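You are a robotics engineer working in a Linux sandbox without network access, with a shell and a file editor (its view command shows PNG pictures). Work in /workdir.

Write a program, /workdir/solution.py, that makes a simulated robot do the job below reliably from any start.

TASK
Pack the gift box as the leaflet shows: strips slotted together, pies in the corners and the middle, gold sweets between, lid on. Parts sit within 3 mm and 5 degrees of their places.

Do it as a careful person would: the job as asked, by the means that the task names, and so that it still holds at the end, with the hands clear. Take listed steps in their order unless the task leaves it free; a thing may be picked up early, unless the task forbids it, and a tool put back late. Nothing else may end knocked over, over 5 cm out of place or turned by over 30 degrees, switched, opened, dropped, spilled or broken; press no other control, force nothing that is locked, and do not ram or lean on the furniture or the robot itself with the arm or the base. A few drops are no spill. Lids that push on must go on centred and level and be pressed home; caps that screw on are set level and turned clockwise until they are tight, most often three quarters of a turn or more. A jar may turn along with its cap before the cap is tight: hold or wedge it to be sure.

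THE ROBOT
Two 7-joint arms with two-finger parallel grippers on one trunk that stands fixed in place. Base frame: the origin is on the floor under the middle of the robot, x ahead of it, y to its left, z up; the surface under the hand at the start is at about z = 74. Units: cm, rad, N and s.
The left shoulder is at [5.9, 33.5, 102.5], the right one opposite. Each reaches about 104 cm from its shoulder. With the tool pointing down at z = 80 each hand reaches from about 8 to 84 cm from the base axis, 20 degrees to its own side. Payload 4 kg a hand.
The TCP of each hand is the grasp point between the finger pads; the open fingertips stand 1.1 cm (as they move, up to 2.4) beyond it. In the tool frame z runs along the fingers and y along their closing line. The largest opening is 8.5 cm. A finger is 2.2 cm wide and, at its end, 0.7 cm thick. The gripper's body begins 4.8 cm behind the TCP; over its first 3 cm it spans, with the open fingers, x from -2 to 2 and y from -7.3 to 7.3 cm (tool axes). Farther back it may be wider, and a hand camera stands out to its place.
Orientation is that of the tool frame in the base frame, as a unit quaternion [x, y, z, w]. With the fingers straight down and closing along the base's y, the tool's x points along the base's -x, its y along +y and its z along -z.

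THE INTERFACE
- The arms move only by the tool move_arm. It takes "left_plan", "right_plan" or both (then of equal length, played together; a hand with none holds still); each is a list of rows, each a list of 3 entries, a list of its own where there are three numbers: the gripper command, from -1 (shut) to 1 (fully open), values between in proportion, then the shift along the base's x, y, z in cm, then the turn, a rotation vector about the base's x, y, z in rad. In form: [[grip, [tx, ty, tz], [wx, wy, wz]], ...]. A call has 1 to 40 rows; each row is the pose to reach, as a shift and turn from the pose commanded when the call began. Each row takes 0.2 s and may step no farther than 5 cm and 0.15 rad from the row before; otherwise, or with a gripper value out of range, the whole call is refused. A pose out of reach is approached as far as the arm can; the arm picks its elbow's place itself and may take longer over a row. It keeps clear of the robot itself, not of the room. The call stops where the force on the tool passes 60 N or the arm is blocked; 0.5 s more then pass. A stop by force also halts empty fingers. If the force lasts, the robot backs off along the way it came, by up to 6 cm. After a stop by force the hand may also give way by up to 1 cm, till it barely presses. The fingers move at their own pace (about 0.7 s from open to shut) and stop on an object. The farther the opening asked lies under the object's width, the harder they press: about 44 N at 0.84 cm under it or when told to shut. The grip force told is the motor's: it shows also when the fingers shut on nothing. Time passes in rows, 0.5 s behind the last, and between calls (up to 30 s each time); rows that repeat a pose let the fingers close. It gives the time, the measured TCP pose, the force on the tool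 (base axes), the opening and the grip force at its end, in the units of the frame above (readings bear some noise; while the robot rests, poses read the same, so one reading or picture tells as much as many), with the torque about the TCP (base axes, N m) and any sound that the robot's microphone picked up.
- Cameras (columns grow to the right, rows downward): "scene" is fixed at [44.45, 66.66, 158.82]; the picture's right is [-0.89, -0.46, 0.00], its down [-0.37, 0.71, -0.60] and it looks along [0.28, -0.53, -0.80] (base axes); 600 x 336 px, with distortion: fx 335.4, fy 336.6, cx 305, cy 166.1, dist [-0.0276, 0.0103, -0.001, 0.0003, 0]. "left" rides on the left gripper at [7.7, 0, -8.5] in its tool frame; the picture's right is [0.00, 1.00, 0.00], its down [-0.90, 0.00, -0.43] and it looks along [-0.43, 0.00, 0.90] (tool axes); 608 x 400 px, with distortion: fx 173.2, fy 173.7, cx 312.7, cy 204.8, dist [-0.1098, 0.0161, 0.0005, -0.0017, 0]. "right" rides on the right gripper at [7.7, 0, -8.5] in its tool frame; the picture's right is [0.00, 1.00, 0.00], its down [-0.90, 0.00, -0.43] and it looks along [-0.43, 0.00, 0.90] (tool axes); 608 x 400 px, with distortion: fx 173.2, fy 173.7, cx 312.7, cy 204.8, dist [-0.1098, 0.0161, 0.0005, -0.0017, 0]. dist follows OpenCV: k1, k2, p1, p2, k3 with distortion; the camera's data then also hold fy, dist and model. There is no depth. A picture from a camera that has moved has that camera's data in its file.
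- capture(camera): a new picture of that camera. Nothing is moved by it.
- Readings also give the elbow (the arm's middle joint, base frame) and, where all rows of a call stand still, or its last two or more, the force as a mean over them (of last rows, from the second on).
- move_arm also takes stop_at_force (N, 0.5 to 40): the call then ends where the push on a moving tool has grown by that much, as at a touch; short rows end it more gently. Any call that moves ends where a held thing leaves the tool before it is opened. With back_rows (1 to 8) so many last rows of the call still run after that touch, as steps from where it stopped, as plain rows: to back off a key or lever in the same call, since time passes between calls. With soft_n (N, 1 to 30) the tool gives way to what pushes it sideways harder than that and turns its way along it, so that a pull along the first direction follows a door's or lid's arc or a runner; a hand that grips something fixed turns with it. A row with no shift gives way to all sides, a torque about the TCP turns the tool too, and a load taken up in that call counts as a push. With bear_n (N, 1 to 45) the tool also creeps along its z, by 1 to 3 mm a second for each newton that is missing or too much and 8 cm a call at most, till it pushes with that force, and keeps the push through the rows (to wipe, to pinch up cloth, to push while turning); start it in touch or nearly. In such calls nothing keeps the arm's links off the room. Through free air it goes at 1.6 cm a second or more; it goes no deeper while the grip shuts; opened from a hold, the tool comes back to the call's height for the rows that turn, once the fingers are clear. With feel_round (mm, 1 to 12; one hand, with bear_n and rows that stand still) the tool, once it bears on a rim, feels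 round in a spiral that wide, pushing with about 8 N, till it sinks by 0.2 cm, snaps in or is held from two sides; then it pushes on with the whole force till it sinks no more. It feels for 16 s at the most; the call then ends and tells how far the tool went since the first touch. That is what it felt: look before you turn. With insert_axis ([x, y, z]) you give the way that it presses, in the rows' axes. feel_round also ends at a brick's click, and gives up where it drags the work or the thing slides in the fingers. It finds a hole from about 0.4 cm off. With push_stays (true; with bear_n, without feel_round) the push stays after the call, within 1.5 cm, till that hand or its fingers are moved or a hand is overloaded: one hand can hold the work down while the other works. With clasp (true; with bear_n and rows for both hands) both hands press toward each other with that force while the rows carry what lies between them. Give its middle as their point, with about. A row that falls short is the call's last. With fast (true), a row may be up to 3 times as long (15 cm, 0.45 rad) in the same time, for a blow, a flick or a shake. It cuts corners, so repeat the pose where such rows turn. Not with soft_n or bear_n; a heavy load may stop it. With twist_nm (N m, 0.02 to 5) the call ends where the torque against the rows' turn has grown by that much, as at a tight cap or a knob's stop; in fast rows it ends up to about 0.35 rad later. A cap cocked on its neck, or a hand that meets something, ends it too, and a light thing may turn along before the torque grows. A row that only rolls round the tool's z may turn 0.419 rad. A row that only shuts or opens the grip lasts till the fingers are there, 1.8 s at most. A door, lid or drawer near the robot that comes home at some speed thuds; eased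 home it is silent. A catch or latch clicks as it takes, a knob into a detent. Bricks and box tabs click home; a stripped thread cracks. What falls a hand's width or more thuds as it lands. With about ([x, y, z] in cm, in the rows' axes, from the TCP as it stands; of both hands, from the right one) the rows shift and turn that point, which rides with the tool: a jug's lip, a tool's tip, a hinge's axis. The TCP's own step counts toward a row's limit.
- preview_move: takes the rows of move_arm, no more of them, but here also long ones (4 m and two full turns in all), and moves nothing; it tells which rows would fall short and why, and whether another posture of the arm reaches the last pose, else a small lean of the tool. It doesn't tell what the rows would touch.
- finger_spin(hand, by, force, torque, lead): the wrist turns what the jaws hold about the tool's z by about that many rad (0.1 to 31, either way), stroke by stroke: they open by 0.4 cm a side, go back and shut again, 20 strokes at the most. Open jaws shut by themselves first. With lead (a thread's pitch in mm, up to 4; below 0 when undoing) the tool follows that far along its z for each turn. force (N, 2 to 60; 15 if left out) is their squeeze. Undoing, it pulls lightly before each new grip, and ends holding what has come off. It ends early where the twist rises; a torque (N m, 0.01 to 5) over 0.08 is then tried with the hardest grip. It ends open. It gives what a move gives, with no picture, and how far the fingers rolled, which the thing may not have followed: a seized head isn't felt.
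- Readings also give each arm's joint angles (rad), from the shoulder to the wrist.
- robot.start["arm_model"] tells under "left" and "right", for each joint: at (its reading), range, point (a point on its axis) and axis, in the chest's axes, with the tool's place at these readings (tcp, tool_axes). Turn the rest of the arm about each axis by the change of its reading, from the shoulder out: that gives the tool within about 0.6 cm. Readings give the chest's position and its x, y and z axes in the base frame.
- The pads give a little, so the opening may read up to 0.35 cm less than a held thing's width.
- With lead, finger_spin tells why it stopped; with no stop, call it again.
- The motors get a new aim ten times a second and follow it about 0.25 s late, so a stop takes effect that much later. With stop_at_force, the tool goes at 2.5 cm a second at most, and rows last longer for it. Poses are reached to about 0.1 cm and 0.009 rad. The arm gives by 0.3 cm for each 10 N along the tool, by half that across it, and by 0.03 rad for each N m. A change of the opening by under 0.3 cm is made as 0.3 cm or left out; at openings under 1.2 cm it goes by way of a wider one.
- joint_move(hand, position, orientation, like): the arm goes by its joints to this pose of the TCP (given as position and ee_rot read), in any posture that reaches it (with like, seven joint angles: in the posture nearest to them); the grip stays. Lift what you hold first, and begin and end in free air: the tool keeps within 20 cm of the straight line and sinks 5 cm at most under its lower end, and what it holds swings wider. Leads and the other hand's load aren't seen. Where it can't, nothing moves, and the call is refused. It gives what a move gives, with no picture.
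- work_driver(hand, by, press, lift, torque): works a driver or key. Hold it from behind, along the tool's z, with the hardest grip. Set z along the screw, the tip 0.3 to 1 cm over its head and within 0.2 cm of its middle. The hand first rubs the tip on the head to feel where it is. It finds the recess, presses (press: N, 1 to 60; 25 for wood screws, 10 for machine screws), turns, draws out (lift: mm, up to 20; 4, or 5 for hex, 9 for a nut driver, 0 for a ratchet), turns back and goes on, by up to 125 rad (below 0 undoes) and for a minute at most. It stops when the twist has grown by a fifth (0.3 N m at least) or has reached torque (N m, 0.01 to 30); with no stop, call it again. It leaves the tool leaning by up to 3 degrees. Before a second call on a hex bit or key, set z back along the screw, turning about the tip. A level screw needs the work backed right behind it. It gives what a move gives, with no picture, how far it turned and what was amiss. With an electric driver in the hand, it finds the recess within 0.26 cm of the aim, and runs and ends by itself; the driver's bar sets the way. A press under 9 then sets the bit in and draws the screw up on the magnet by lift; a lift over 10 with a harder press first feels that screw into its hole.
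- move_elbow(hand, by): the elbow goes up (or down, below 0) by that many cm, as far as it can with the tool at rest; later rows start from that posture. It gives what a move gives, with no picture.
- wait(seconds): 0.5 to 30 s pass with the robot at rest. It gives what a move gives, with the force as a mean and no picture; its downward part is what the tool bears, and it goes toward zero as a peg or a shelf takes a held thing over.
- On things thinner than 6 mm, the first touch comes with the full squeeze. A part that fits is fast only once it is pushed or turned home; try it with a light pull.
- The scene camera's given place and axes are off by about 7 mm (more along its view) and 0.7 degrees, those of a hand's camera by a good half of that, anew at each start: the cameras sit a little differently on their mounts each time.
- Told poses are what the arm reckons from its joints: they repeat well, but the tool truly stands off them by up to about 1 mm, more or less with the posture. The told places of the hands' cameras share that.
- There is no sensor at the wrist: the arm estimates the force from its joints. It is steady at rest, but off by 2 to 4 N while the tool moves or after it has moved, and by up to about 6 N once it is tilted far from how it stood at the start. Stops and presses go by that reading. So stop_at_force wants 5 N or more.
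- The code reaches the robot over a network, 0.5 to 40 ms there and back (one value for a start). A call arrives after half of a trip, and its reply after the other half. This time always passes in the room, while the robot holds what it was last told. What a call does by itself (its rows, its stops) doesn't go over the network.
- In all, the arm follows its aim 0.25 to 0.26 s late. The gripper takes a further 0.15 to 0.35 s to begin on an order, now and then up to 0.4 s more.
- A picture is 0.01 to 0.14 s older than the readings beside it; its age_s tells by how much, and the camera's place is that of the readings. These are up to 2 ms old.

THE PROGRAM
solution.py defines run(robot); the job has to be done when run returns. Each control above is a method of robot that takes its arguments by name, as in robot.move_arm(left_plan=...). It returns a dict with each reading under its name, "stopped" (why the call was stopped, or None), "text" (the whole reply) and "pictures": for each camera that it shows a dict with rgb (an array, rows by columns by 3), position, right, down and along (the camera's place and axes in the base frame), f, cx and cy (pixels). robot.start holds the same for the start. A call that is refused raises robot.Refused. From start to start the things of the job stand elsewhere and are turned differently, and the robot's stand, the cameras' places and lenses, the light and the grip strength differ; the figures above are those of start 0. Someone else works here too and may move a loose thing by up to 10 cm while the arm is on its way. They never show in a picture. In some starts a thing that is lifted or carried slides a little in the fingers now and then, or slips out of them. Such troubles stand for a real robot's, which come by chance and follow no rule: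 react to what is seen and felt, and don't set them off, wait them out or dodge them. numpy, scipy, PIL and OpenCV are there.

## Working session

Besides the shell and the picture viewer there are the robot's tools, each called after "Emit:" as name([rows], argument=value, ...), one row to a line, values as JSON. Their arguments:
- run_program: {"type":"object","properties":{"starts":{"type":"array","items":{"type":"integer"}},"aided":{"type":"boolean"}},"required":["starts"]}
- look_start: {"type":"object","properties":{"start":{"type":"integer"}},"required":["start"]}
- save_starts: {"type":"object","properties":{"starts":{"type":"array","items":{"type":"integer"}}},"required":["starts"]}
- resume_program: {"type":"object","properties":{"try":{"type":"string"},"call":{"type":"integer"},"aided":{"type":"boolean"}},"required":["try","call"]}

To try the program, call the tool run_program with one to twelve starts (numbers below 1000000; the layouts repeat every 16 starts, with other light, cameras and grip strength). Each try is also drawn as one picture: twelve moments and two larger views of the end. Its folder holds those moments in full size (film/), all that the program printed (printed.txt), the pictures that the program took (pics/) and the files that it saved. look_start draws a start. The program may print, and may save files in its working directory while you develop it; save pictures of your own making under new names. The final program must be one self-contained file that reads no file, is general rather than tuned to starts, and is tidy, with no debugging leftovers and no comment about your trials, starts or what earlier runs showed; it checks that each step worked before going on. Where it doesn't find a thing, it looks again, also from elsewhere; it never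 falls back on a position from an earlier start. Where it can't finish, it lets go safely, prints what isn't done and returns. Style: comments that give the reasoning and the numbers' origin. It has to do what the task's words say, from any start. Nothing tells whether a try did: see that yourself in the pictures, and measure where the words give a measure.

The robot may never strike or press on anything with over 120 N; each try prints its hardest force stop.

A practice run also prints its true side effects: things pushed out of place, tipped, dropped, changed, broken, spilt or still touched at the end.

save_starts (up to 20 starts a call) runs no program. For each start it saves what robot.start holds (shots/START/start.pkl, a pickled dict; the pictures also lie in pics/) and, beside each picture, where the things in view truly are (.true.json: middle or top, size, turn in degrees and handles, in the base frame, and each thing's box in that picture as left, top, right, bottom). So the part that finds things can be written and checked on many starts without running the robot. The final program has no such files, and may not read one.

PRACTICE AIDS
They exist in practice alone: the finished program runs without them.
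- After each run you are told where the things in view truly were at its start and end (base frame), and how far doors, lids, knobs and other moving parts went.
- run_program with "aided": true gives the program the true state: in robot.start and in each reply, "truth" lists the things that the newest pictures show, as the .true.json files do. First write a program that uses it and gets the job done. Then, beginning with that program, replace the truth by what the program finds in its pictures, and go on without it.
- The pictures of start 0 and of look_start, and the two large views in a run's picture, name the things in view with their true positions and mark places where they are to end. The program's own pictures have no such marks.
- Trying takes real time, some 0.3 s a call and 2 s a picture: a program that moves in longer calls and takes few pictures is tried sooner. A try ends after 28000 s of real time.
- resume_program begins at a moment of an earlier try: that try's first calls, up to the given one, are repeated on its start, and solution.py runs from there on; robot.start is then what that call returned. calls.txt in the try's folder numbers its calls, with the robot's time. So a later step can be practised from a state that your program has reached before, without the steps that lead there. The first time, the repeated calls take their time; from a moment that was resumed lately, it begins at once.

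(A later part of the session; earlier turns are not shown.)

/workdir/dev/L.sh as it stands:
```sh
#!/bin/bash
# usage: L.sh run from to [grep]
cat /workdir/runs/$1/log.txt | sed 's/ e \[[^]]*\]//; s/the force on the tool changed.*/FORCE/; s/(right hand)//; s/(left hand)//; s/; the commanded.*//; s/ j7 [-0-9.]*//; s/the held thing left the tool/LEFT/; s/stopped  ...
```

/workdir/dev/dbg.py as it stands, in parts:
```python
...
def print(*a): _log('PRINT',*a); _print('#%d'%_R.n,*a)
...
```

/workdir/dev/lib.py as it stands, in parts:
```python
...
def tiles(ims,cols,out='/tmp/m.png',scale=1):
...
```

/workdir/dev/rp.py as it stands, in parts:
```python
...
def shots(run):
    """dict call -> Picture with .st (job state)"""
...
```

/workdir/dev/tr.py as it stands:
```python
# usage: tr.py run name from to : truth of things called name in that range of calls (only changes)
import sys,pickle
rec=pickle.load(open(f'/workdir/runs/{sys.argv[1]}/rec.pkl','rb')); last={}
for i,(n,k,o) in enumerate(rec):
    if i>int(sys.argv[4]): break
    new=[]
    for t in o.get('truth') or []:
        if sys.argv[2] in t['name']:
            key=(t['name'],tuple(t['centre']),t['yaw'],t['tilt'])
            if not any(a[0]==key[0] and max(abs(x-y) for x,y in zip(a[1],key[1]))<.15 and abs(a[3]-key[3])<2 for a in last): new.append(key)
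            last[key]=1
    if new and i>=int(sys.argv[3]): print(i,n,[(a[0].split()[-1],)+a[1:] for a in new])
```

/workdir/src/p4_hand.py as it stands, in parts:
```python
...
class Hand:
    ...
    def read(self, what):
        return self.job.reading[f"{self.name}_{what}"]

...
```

```bash
cd /workdir && W=140 dev/L.sh 027_start25 18 50; W=140 dev/L.sh 027_start25 124 138; python3 dev/tr.py 027_start25 card 117 174 | cut -c1-150; cat > /tmp/a.py <<'E'
exec(open('/workdir/dev/rp.py').read())
S=shots(sys.argv[1]); print(sorted(S))
tiles([S[min(j for j in S if j>=int(k))].rgb[::-1,::-1][:,54:-54] for k in sys.argv[2:]],3)
E
cp /tmp/a.py dev/see.py; python3 dev/see.py 027_start25 16 29 30 68 121 160
```

```text
   #18 t114 l 4 [6.19,7.62,0.01] -> [44.37,32.13,86.91] w8.50/8.51 g0.0 F [0.9,-0.9,1.2] 
   #20 t115 l 4 [8.18,-7.13,0.02] -> [52.55,24.97,86.95] w8.50/8.51 g0.1 F [0.9,-0.2,0.6] 
>> pick_fallen_strip #21
   #22 t120 l 5 [-6.88,-2.21,-2.59] -> [45.66,22.73,84.43] w3.10/3.11 g0.1 F [1.4,-0.3,-1.1] 
   #23 t121 l 1 [0.04,-0.35,-0.94] -> [45.75,22.41,83.47] w3.10/3.11 g0.2 F [1.7,-1.2,-1.] 
   #24 t123 l 8 [0.06,-0.73,-1.86] -> [45.8,21.65,81.56] w3.10/3.11 g0.1 F [1.2,-0.9,-0.9] 
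   #25 t124 l 1 [0.,0.,0.] -> [45.8,21.65,81.58] w1.95/2.21 g18.8 F [1.2,-0.9,-0.6] 
   #27 t127 l 5 [0.,0.,6.] -> [45.77,21.7,87.64] w1.95/2.21 g18.9 F [1.4,-1.3,-0.4] 
>> hand_over #27
   #28 t128 l 2 [0.,0.,2.37] -> [45.75,21.72,89.99] w1.95/2.21 g19.4 F [1.8,-1.3,-0.7] 
   #29 t132 l 19 [11.45,-15.35,5.3] -> [57.29,6.36,95.27] w1.95/2.21 g18.6 F [2.,-1.9,-2.9] 
   #30 t137 r 21 [8.33,19.51,7.14] -> [48.36,-5.47,105.12] w2.40/2.41 g0.1 F [0.2,0.4,0.3] 
   #31 t139 r 6 [1.66,3.91,1.43] -> [49.98,-1.58,106.55] w2.40/2.41 g0.0 F [1.1,2.1,1.9] 
  INHAND slotted card strip [-7.14,0.06,1.86] tilt 45 turn 0.0
   #34 t140 r 4 [0.01,2.12,-8.12] -> [50.,0.51,98.34] w2.40/2.41 g0.1 F [1.2,0.5,1.3] 
  FIT hand_over card n217 s0.88 [50.12,5.07,93.96] step [-0.1,-0.06,-0.02,0.24,-0.21,0.06,-0.13] E [-0.02,-0.07,-0.06] tilt 45 
  FIT hand_over card n213 s0.87 [50.12,5.07,93.96] step [-0.1,-0.06,0.01,-22.55,-0.17,0.13,-0.13] E [-0.02,-0.07,-0.06] tilt 45 
  FIT hand_over card n217 s0.88 [50.12,5.07,93.96] step [-0.1,-0.05,-0.04,23.02,-0.22,0.01,-0.13] E [-0.02,-0.07,-0.06] tilt 45 
   #36 t141 r 2 [0.13,1.51,-1.4] -> [50.13,2.13,97.04] w2.40/2.41 g0.0 F [1.5,0.5,1.6] 
   #37 t143 r 5 [-0.,1.38,-1.43] -> [50.15,3.5,95.53] w2.40/2.41 g0.1 F [1.7,1.9,0.9] 
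   #38 t144 r 1 [0.,0.,0.] -> [50.15,3.47,95.54] w0.00/0.31 g23.9 F [1.9,2.1,1.] 
   #39 t145 l 1 [0.,0.,0.] -> [57.25,6.37,95.27] w3.21/3.19 g0.0 F [1.8,-1.9,-2.8] 
   #40 t147 l 4 [0.01,4.24,4.25] -> [57.17,10.57,99.51] w3.21/3.19 g0.0 F [2.9,-2.,-1.7] 
  INHAND slotted card strip [-0.04,-0.01,2.17] tilt 45 turn 0.0
  FIT hand_over card n121 s0.89 [50.1,5.1,93.95] step [0.02,-0.05,-0.03,0.,-0.3,0.17,-0.1] E [-0.,-0.1,0.05] tilt 45 
   #43 t151 l 21 [-15.06,32.82,-1.35] -> [42.15,43.43,98.17] w3.21/3.19 g0.0 F [-0.3,-0.6,1.3] 
   #44 t153 l 4 [-2.16,4.72,-0.19] -> [39.98,48.07,97.96] w3.21/3.19 g0.0 F [-0.2,-0.5,0.9] 
>> place_strip #44
   #45 t157 r 20 [-4.99,12.35,-13.02] -> [45.15,15.77,82.57] w0.00/0.28 g23.5 F [-0.4,-0.9,1.8] 
  INHAND slotted card strip [-0.04,-0.05,2.27] tilt 0 turn -96.0
  FIT place_strip card n38 s0.86 [45.19,15.82,80.29] step [0.02,0.01,,0.03,-0.09] E [0.01,-0.02,0.01] tilt 0 
   #47 t158 r 1 [-0.09,-0.03,-0.] -> [45.03,15.73,82.58] w0.00/0.28 g23.9 F [-0.6,0.1,1.2] 
   #48 t163 r 20 [-0.,-0.,-4.81] -> [45.07,15.73,77.83] w0.00/0.28 g24.3 F [-1.,-0.6,3.1] 
   #49 t164 r 1 [0.,0.,0.] -> [45.1,15.72,77.71] w1.60/1.60 g0.0 F [-1.1,-0.3,1.4] 
   #50 t165 r 4 [0.,0.,6.] -> [45.03,15.76,83.81] w1.60/1.60 g0.0 F [-1.8,-0.4,-1.] 
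PRINT seated 1
   #125 t274 l 4 [-6.81,-8.9,0.01] -> [45.6,8.09,87.03] w8.50/8.51 g0.0 F [2.4,-0.6,1.1] 
>> pick_fallen_strip #126
   #127 t279 l 6 [5.59,14.01,-3.72] -> [51.24,22.21,83.31] w3.11/3.16 g0.1 F [1.5,-0.2,0.9] 
   #128 t279 l 1 [0.1,0.03,-1.] -> [51.3,22.23,82.3] w3.11/3.16 g0.1 F [1.3,-0.2,1.4] 
   #129 t282 l 8 [0.22,0.09,-1.99] -> [51.47,22.29,80.64] w3.11/3.16 g0.0 F [0.9,-0.3,2.9] @ 8 : FORCE
   #130 t283 l 2 [0.04,0.,-0.34] -> [51.46,22.28,80.64] w3.11/3.16 g0.1 F [0.9,-0.4,2.7] @ 2 : FORCE
   #131 t284 l 1 [-0.04,0.01,0.1] -> [51.48,22.29,80.74] w3.11/3.16 g0.1 F [0.9,-0.3,1.6] 
   #132 t285 l 1 [0.,0.,0.] -> [51.45,22.35,80.88] w1.95/1.96 g0.4 F [0.1,-0.3,3.5] 
   #134 t288 l 5 [0.,0.,6.] -> [51.44,22.26,86.76] w1.95/1.96 g0.0 F [1.,-0.4,0.2] 
  INHAND slotted card strip [7.94,0.2,8.23] tilt 94 turn -157.0
  FIT still_holds card n13 s0.20 [45.12,19.53,83.43] step [0.,-0.,0.11,,0.01] E [-0.12,0.27,-5.83] tilt 94 
PRINT a strip: it has slipped out of the fingers
132 move_arm [('strip', (45.0, 19.9, 77.6), -157.0, 93)]
150 move_arm [('strip', (45.0, 19.9, 77.6), -157.0, 96)]
168 move_arm [('strip', (45.2, 16.1, 75.6), -95.0, 0), ('strip', (39.6, 16.7, 75.6), -95.0, 0), ('strip', (44.9, 20.3, 77.6), -157.0, 91)]
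170 move_arm [('strip', (44.9, 20.3, 77.6), -157.0, 94)]
[2, 4, 17, 19, 21, 32, 33, 35, 41, 42, 46, 54, 56, 69, 71, 73, 85, 86, 88, 94, 95, 99, 107, 109, 122, 124, 126, 138, 140, 142, 144, 156, 158, 160, 162, 174]
```

View /tmp/m.png

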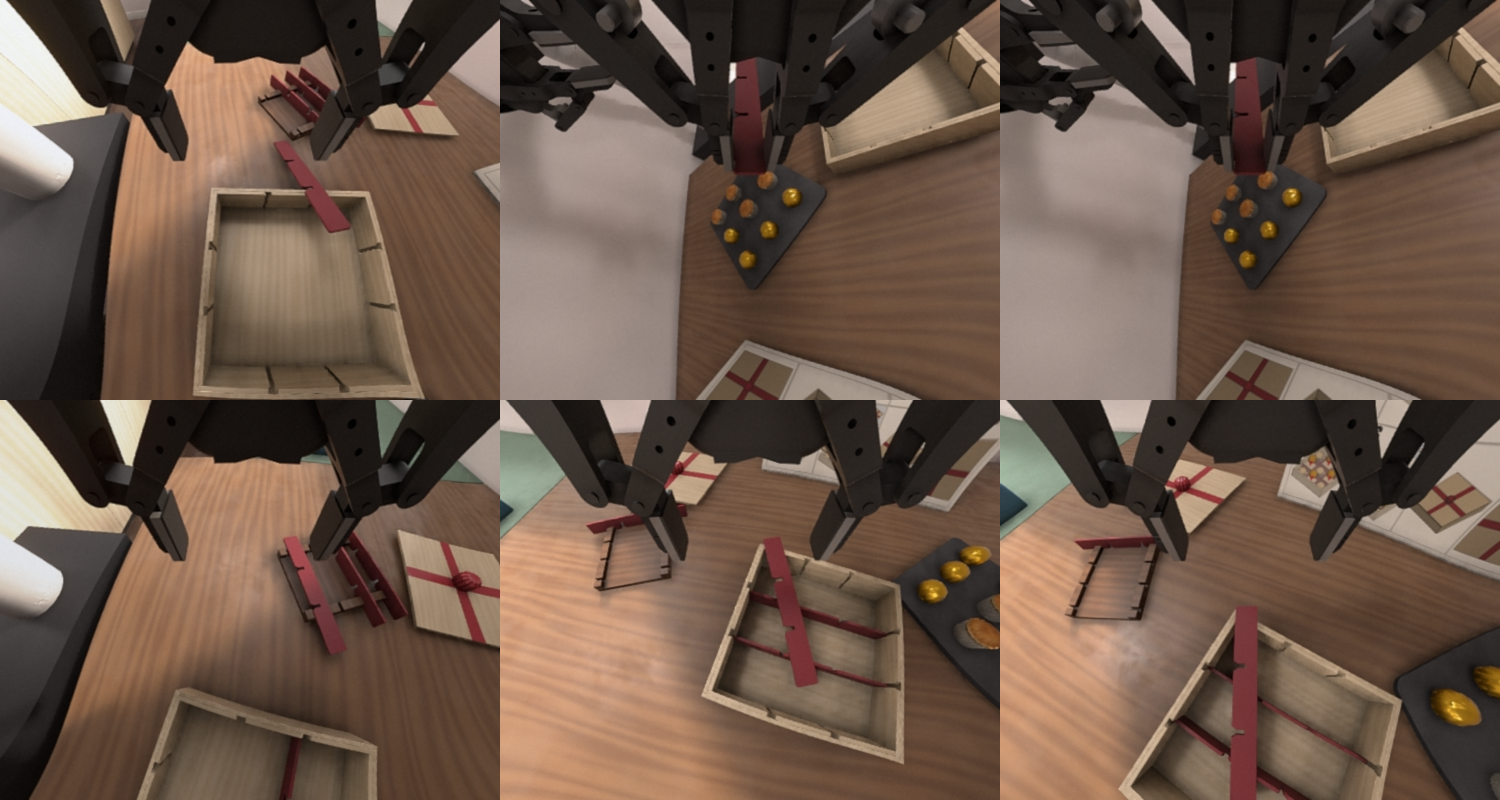

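```bash
cd /workdir && wc -l src/*.py && cat src/p0* src/p1* src/p2*
```

```text
   30 src/p0_head.py
  141 src/p1_geom.py
  158 src/p2_fit.py
  211 src/p3_find.py
  214 src/p4_hand.py
  303 src/p5_job.py
  220 src/p6_strips.py
  149 src/p7_treats.py
  125 src/p8_lid.py
   55 src/p9_whole.py
 1606 total
"""Pack the gift box: two pairs of slotted strips, five pies, four sweets, the lid.

The left hand does strips and lid, the right hand pies and sweets; whichever hand is
idle lends its camera as a second eye. Things are found by shape and colour and then
measured by fitting their known outlines to the pictures. Units: cm, rad, N.
"""
import itertools

import cv2
import numpy as np
from scipy.spatial.transform import Rotation

DEG = np.pi / 180
X, Y, Z = np.eye(3)

# ---- The parts, measured from pictures and by touch --------------------------------
BOX_HALF, BOX_WALL = 9.0, 0.7       # 18 cm square outside
BOX_RIM, BOX_FLOOR = 4.2, 0.5       # heights over the table
GROOVE = 2.817                      # grooves from the middle; cells lie twice as far apart
STRIP = np.array([17.1, 0.3, 2.2])  # length, thickness, height
RACK_SEAT, RACK_COMB = 0.6, 1.4     # the strips stand this high, held by two combs that high
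SLATE_HALF, SLATE_TOP = 11.5, 0.8   # the board under pies and sweets
LID_TOP, LID_PLATE = 1.0, 0.4       # top face over the table; plate alone, without its plug
RIBBON_HALF = 0.9
KNOB_RADIUS, KNOB_HEIGHT = 1.5, 2.1
TREAT_HEIGHT = {"pie": 2.7, "sweet": 2.6}

# Fingertips over the treat's foot, its width there, and the opening that frees it.
# The sweet's sides are upright for their lowest 0.7 cm only.
TREAT_GRIP = {"pie": (1.1, 3.93, 4.05), "sweet": (0.2, 3.48, 3.8)}


# ---- Geometry: a pose is a 4 x 4 matrix --------------------------------------------
def pose(position, rotation=np.eye(3)):
    T = np.eye(4)
    T[:3, :3], T[:3, 3] = rotation, position
    return T


def turn(vector):
    return Rotation.from_rotvec(vector).as_matrix()


def flat(x, y, z, yaw=0.0):
    return pose([x, y, z], turn(Z * yaw))


def nudge(T, step):
    """T shifted and turned by a 6-vector that is given in its own axes."""
    return T @ pose(step[:3], turn(step[3:]))


def apply(T, points):
    return np.asarray(points, float) @ T[:3, :3].T + T[:3, 3]


def inverse(T):
    return pose(-T[:3, :3].T @ T[:3, 3], T[:3, :3].T)


def heading(vector):
    return np.arctan2(vector[1], vector[0])


def wrap(angle, period=2 * np.pi):
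    return (angle + period / 2) % period - period / 2


def unit(v):
    return v / np.maximum(np.linalg.norm(v, axis=-1, keepdims=True), 1e-9)


def along(angle):
    return np.array([np.cos(angle), np.sin(angle), 0.0])


def tip_length(opening):
    """How far the fingertips stand beyond the TCP: they swing on links 5.7 cm long.
    Gives 1.08 open, 2.26 at 4 cm and 2.41 shut, as touching the table does."""
    return np.sqrt(5.715 ** 2 - (opening / 2 - 0.54) ** 2) - 3.27


def block(low, high, T=np.eye(4)):
    """A cuboid as (pose of its middle, half sizes)."""
    low, high = np.array(low, float), np.array(high, float)
    return T @ pose((low + high) / 2), np.abs(high - low) / 2


def hand_blocks(tool, opening, own):
    """Cuboids that cover a gripper, to tell what it hides from a camera."""
    y, tip = opening / 2, tip_length(opening)
    blocks = [block([-3.8, -4.4, -15], [3.8, 4.4, -6.4], tool)]
    for side in (1, -1):
        swing = np.arctan2(-side * (y - 0.54), tip + 3.27)
        link = tool @ pose([0, side * 1.27, -7.8], turn(X * swing))
        blocks += [block([-1.25, side * (y - 0.02), tip - 3.9], [1.25, side * (y + 0.9), tip], tool),
                   block([-1.5, side * (y + 0.1), tip - 5.3], [1.5, side * (y + 1.6), tip - 1], tool),
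                   block([-1.4, side * (y + 0.5), -9], [1.4, side * (y + 3.4), tip - 4], tool),
                   block([-1.2, side * 2.0, -9.5], [1.2, side * 7.5, tip - 6.5], tool),
                   block([-2.0, -0.7, 0], [2.0, 0.7, 6.4], link)]
    if not own:  # wrist and camera
        blocks += [block([-6, -6, -38], [6, 6, -13], tool), block([3, -3, -14], [11, 3, -7.5], tool)]
    return blocks


def hand_skin(opening):
    """Points on those sides of a gripper that could meet something below it, in the tool frame.
    A finger is 2.2 by 0.7 cm for its last 0.5 cm; above that a link, 1.5 cm wide, makes it 1.35 thick."""
    return np.array([[x * half, side * (opening / 2 + y * thick), tip_length(opening) - back]
                     for back, half, thick in ((0, 1.1, 0.7), (0.55, 0.75, 1.35), (4.0, 1.4, 3.0), (7.0, 2.0, 4.5))
                     for x in np.linspace(-1, 1, 12) for y in np.linspace(0, 1, 8) for side in (1, -1)])


def sunk(points, blocks, margin):
    """How far the points would have to rise to be above all those level cuboids."""
    depths = [half[2] - q[(np.abs(q[:, :2]) < half[:2] + margin).all(1), 2]
              for q, half in ((apply(inverse(T), points), half) for T, half in blocks)]
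    return np.concatenate(depths).max(initial=-9)


def hidden(eye, points, blocks):
    """Which points lie behind one of the cuboids, seen from eye."""
    out = np.zeros(len(points), bool)
    for T, half in blocks:
        start = (eye - T[:3, 3]) @ T[:3, :3]
        way = (points - eye) @ T[:3, :3]
        way[np.abs(way) < 1e-9] = 1e-9
        a, b = (-half - start) / way, (half - start) / way
        enter, leave = np.minimum(a, b).max(1), np.maximum(a, b).min(1)
        out |= (enter < leave) & (enter < 1) & (leave > 0)
    return out


class Picture:
    """One picture with its camera. mount is the camera's error of place and axes; it is
    shared with the hand, so that calibration improves older pictures too."""

    def __init__(self, data, mount, blocks):
        self.rgb = np.asarray(data["rgb"], np.float32)
        u, _, vt = np.linalg.svd(np.array([data["right"], data["down"], data["along"]], float).T)
        self.told = pose(data["position"], u @ vt)
        self.focal = np.array([data["f"], data.get("fy", data["f"])], float)
        self.centre = np.array([data["cx"], data["cy"]], float)
        self.dist = np.array(data.get("dist", np.zeros(5)), float)
        self.mount, self.blocks = mount, blocks

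    @property
    def eye(self):
        return self.told[:3, 3] + self.told[:3, :3] @ self.mount[:3]

    def project(self, points, mount=None):
        T = nudge(self.told, self.mount if mount is None else mount)
        q = (points - T[:3, 3]) @ T[:3, :3]
        x, y = (q[..., :2] / np.maximum(q[..., 2:], 0.05)).T
        k1, k2, p1, p2, k3 = self.dist
        r2 = x * x + y * y
        gain = 1 + r2 * (k1 + r2 * (k2 + r2 * k3))
        bent = [x * gain + 2 * p1 * x * y + p2 * (r2 + 2 * x * x),
                y * gain + p1 * (r2 + 2 * y * y) + 2 * p2 * x * y]
        return np.stack(bent).T * self.focal + self.centre

    def sees(self, points, others=()):
        uv = self.project(points)
        ahead = unit(points - self.eye) @ self.told[:3, 2] > 0.3
        seen = ahead & (uv > 4).all(1) & (uv < np.array(self.rgb.shape[1::-1]) - 5).all(1)
        seen[seen] = ~hidden(self.eye, points[seen], self.blocks + list(others))
        return seen

    def sample(self, uv):
        uv = np.clip(uv, -9, 9999).astype(np.float32)
        return cv2.remap(self.rgb, uv[..., 0], uv[..., 1], cv2.INTER_CUBIC, borderMode=cv2.BORDER_REPLICATE)


# ---- Measuring: fit a known outline to the edges in the pictures -------------------
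# Mixes of red, green and blue in which each material is brighter than all around it.
# A last 1 evens out the shading first, which is strong on foil.
BRIGHT, RED, GREY = [0.2, 0.6, 0.2, 0], [0.4, -1, 0.25, 0], [-0.8, 0, 0.6, 0]
CRUST, GOLD = [0.3, 0.5, -0.8, 0], [0.3, 0.5, -0.8, 1]
UPRIGHT, SLIDING = (1, 1, 0, 0, 0, 1), (1, 1, 0, 0, 0, 0)  # freedoms of things on a known level
FREE = (1, 1, 1, 1, 1, 1)


def edge(start, end, outward, colour, step=0.4):
    """Rows of (point, tangent, outward direction, colour mix) along a straight edge."""
    start, end = np.array(start, float), np.array(end, float)
    n = max(3, int(np.linalg.norm(end - start) / step))
    points = start + (np.arange(n)[:, None] + 0.5) / n * (end - start)
    return np.hstack([points, np.tile(np.r_[unit(end - start), outward, colour], (n, 1))])


def four_times(edges):
    """The edges of one side of a square thing, repeated on all four."""
    return [np.hstack([e[:, :9] @ np.kron(np.eye(3), turn(Z * k * np.pi / 2).T), e[:, 9:]])
            for k in range(4) for e in edges]


def box_outline(eye):
    """Outer and inner edges of the rim, origin in its middle; the grooves are left out."""
    inner = BOX_HALF - BOX_WALL
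    spans = [(-8, -GROOVE - 0.7), (-GROOVE + 0.7, GROOVE - 0.7), (GROOVE + 0.7, 8)]
    return four_times([edge([BOX_HALF, -8.5, 0], [BOX_HALF, 8.5, 0], X, BRIGHT),
                       np.vstack([edge([inner, a, 0], [inner, b, 0], -X, BRIGHT) for a, b in spans])])


def lid_outline(eye):
    """Edges of the top face and of the ribbon, origin in the middle of that face."""
    edges = []
    for s in (1, -1):
        edges += [edge([BOX_HALF, s * 1.6, 0], [BOX_HALF, s * 8.6, 0], X, BRIGHT),
                  edge([2.4, s * RIBBON_HALF, 0], [8.6, s * RIBBON_HALF, 0], s * Y, RED)]
    return four_times(edges)


def slate_outline(eye):
    return four_times([edge([SLATE_HALF, -9.5, 0], [SLATE_HALF, 9.5, 0], X, GREY)])


def strip_outline(eye):
    """Silhouette of a strip, origin in its middle: edges with just one face towards the eye."""
    half, edges = STRIP / 2, []
    for i, j, k in ((0, 1, 2), (1, 2, 0), (2, 0, 1)):
        for a, b in itertools.product((1, -1), repeat=2):
            if (a * eye[j] > half[j]) != (b * eye[k] > half[k]):
                out, run = a * np.eye(3)[j] + b * np.eye(3)[k], np.eye(3)[i] * half[i] * (0.95, 0.4, 0.6)[i]
                edges.append(edge(out * half - run, out * half + run, out, RED, (0.4, 0.02, 0.2)[i]))
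    return edges


def round_outline(profile, colour):
    """Silhouette of a turned body with that profile of (radius, height), origin under it."""
    angles = np.linspace(0, 2 * np.pi, 120, endpoint=False)
    skin = np.array([[r * np.cos(a), r * np.sin(a), h] for r, h in profile for a in angles])

    def outline(eye):
        ray = unit(skin.mean(0) - eye)
        u = unit(np.cross(ray, X if abs(ray[0]) < 0.9 else Y))
        out = np.array([np.cos(a) * u + np.sin(a) * np.cross(ray, u) for a in angles[::2]])
        seen = (skin - eye) / ((skin - eye) @ ray)[:, None]
        points = skin[(seen @ out.T).argmax(0)]
        return np.split(np.hstack([points, np.cross(out, ray), out, np.tile(colour, (len(out), 1))]), 4)
    return outline


# The pie is known by its crust alone, a disc of 3.8 cm under a low dome; the sweet is a dome.
TREAT_OUTLINE = {
    "pie": round_outline([(1.9, 1.85), (1.9, 1.92), (1.2, 2.4), (0.01, 2.7)], CRUST),
    "sweet": round_outline([(1.4, 0)] + [(1.66 * np.cos(a), 1 + 1.6 * np.sin(a)) for a in np.linspace(0, 1.5, 9)], GOLD)}


def find_edges(picture, rows, T, reach):
    """For each outline point, the best colour step within reach (cm) across the edge.
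    Returns its pixel, the edge's normal in the picture, and whether there is a step at all."""
    points = apply(T, rows[:, :3])
    uv = picture.project(points)
    tangent = unit(picture.project(apply(T, rows[:, :3] + 0.01 * rows[:, 3:6])) - uv)
    normal = tangent[:, ::-1] * [1, -1]
    outward = picture.project(apply(T, rows[:, :3] + 0.01 * rows[:, 6:9])) - uv
    normal *= np.sign((normal * outward).sum(1) + 1e-12)[:, None]
    span = np.maximum(reach * picture.focal[0] / np.linalg.norm(points - picture.eye, axis=1), 1.5)
    offsets = np.arange(-np.ceil(span.max()) - 2, np.ceil(span.max()) + 2.1, 0.5)
    across = uv[:, None] + offsets[:, None] * normal[:, None]
    colours = sum(picture.sample(across + s * tangent[:, None]) for s in (-0.7, 0, 0.7)) / 3
    level = colours.max(2) + 80
    profile = (colours * rows[:, None, 9:12]).sum(2) * (level.mean(1, keepdims=True) / level) ** rows[:, 12:]
    step, offsets = profile[:, :-4] - profile[:, 4:], offsets[2:-2]
    before, here, after, offsets = step[:, :-2], step[:, 1:-1], step[:, 2:], offsets[1:-1]
    peak = (here >= before) & (here > after) & (np.abs(offsets) <= span[:, None])
    best = np.arange(len(rows)), (peak * here * (1 - 0.5 * (offsets / span[:, None]) ** 2)).argmax(1)
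    bend = np.minimum(before[best] - 2 * here[best] + after[best], -1e-6)
    offset = offsets[best[1]] + np.clip(0.25 * (before[best] - after[best]) / bend, -0.5, 0.5)
    # Less than 4 grey levels or 5 % of the brightness is grain, not an edge.
    real = peak[best] & (here[best] > np.maximum(4, 0.05 * colours.max(2).max(1)))
    return uv + offset[:, None] * normal, normal, real


class Fit:
    """Pose T of an outline that best matches the pictures, found from a nearby guess.

    freedom: how far the guess may be off in its own axes (cm, and tenths of a radian);
    reach: how far the edges may lie from it; mount: a camera mount to calibrate alongside.
    share tells how much of the visible outline was found, shares the same edge by edge."""

    def __init__(self, outline, guess, pictures, freedom=UPRIGHT, reach=0.8, blocks=(), mount=None):
        # The told mounts are off by some 4 mm and 0.4 degrees.
        # The seventh unknown is how many pixels the blur moves all edges outwards.
        sigma = np.r_[np.multiply(freedom, [1, 1, 1, 0.1, 0.1, 0.1]), 0.2, [0.4] * 3, [0.007] * 3]
        free = np.flatnonzero(sigma[:7 if mount is None else 13])
        x = np.r_[np.zeros(7), np.zeros(6) if mount is None else mount]
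        self.T, self.share, self.count, self.shares = guess, 0.0, 0, np.zeros(1)

        def misses(x):
            T = nudge(guess, x[:6])
            return x[6] + np.concatenate([
                ((p.project(apply(T, local), x[7:] if p.mount is mount else None) - uv) * normal).sum(1)
                for p, local, uv, normal, _, _ in seen])

        for scale in (1, 0.6, 0.35, 0.2, 0.2):
            seen = []
            for p in pictures:
                edges = outline(apply(inverse(self.T), p.eye))
                rows, ids = np.vstack(edges), np.repeat(np.arange(len(edges)), [len(e) for e in edges])
                ok = p.sees(apply(self.T, rows[:, :3]), blocks)
                if ok.sum() > 3:
                    seen.append((p, rows[ok, :3], *find_edges(p, rows[ok], self.T, reach * scale), ids[ok]))
            if not seen:
                return
            real, ids = (np.concatenate([s[k] for s in seen]) for k in (4, 5))
            for _ in range(4):  # Gauss-Newton; points that miss by pixels count for little
                r = misses(x)
                J = np.array([(misses(x + 1e-5 * np.eye(13)[k]) - r) / 1e-5 for k in free]).T
                width = max(0.5, 1.5 * np.median(np.abs(r[real]))) if real.any() else 1
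                w = real / (1 + (r / width) ** 2)
                self.stiffness = J.T @ (w[:, None] * J) + np.diag(sigma[free] ** -2)
                x[free] -= np.linalg.solve(self.stiffness, J.T @ (w * r) + x[free] / sigma[free] ** 2)
            self.T, self.step = nudge(guess, x[:6]), x[:7].copy()
            if mount is not None:
                mount[:] = x[7:]
        self.residual = misses(x)
        good = real & (np.abs(self.residual) < 0.9)
        self.count, self.share = int(good.sum()), good.mean()
        total = np.bincount(ids, minlength=len(edges))
        self.shares = np.where(total > 5, np.bincount(ids, good, len(edges)) / np.maximum(total, 1), np.nan)
        self.seen, self.good = seen, good


def trusted(fits, count=110, share=0.72):
    """The best fit if most of its outline was there; chance fits reach about half."""
    good = [f for f in fits if f.count >= count and f.share > share]
    return good[0] if good else None
```

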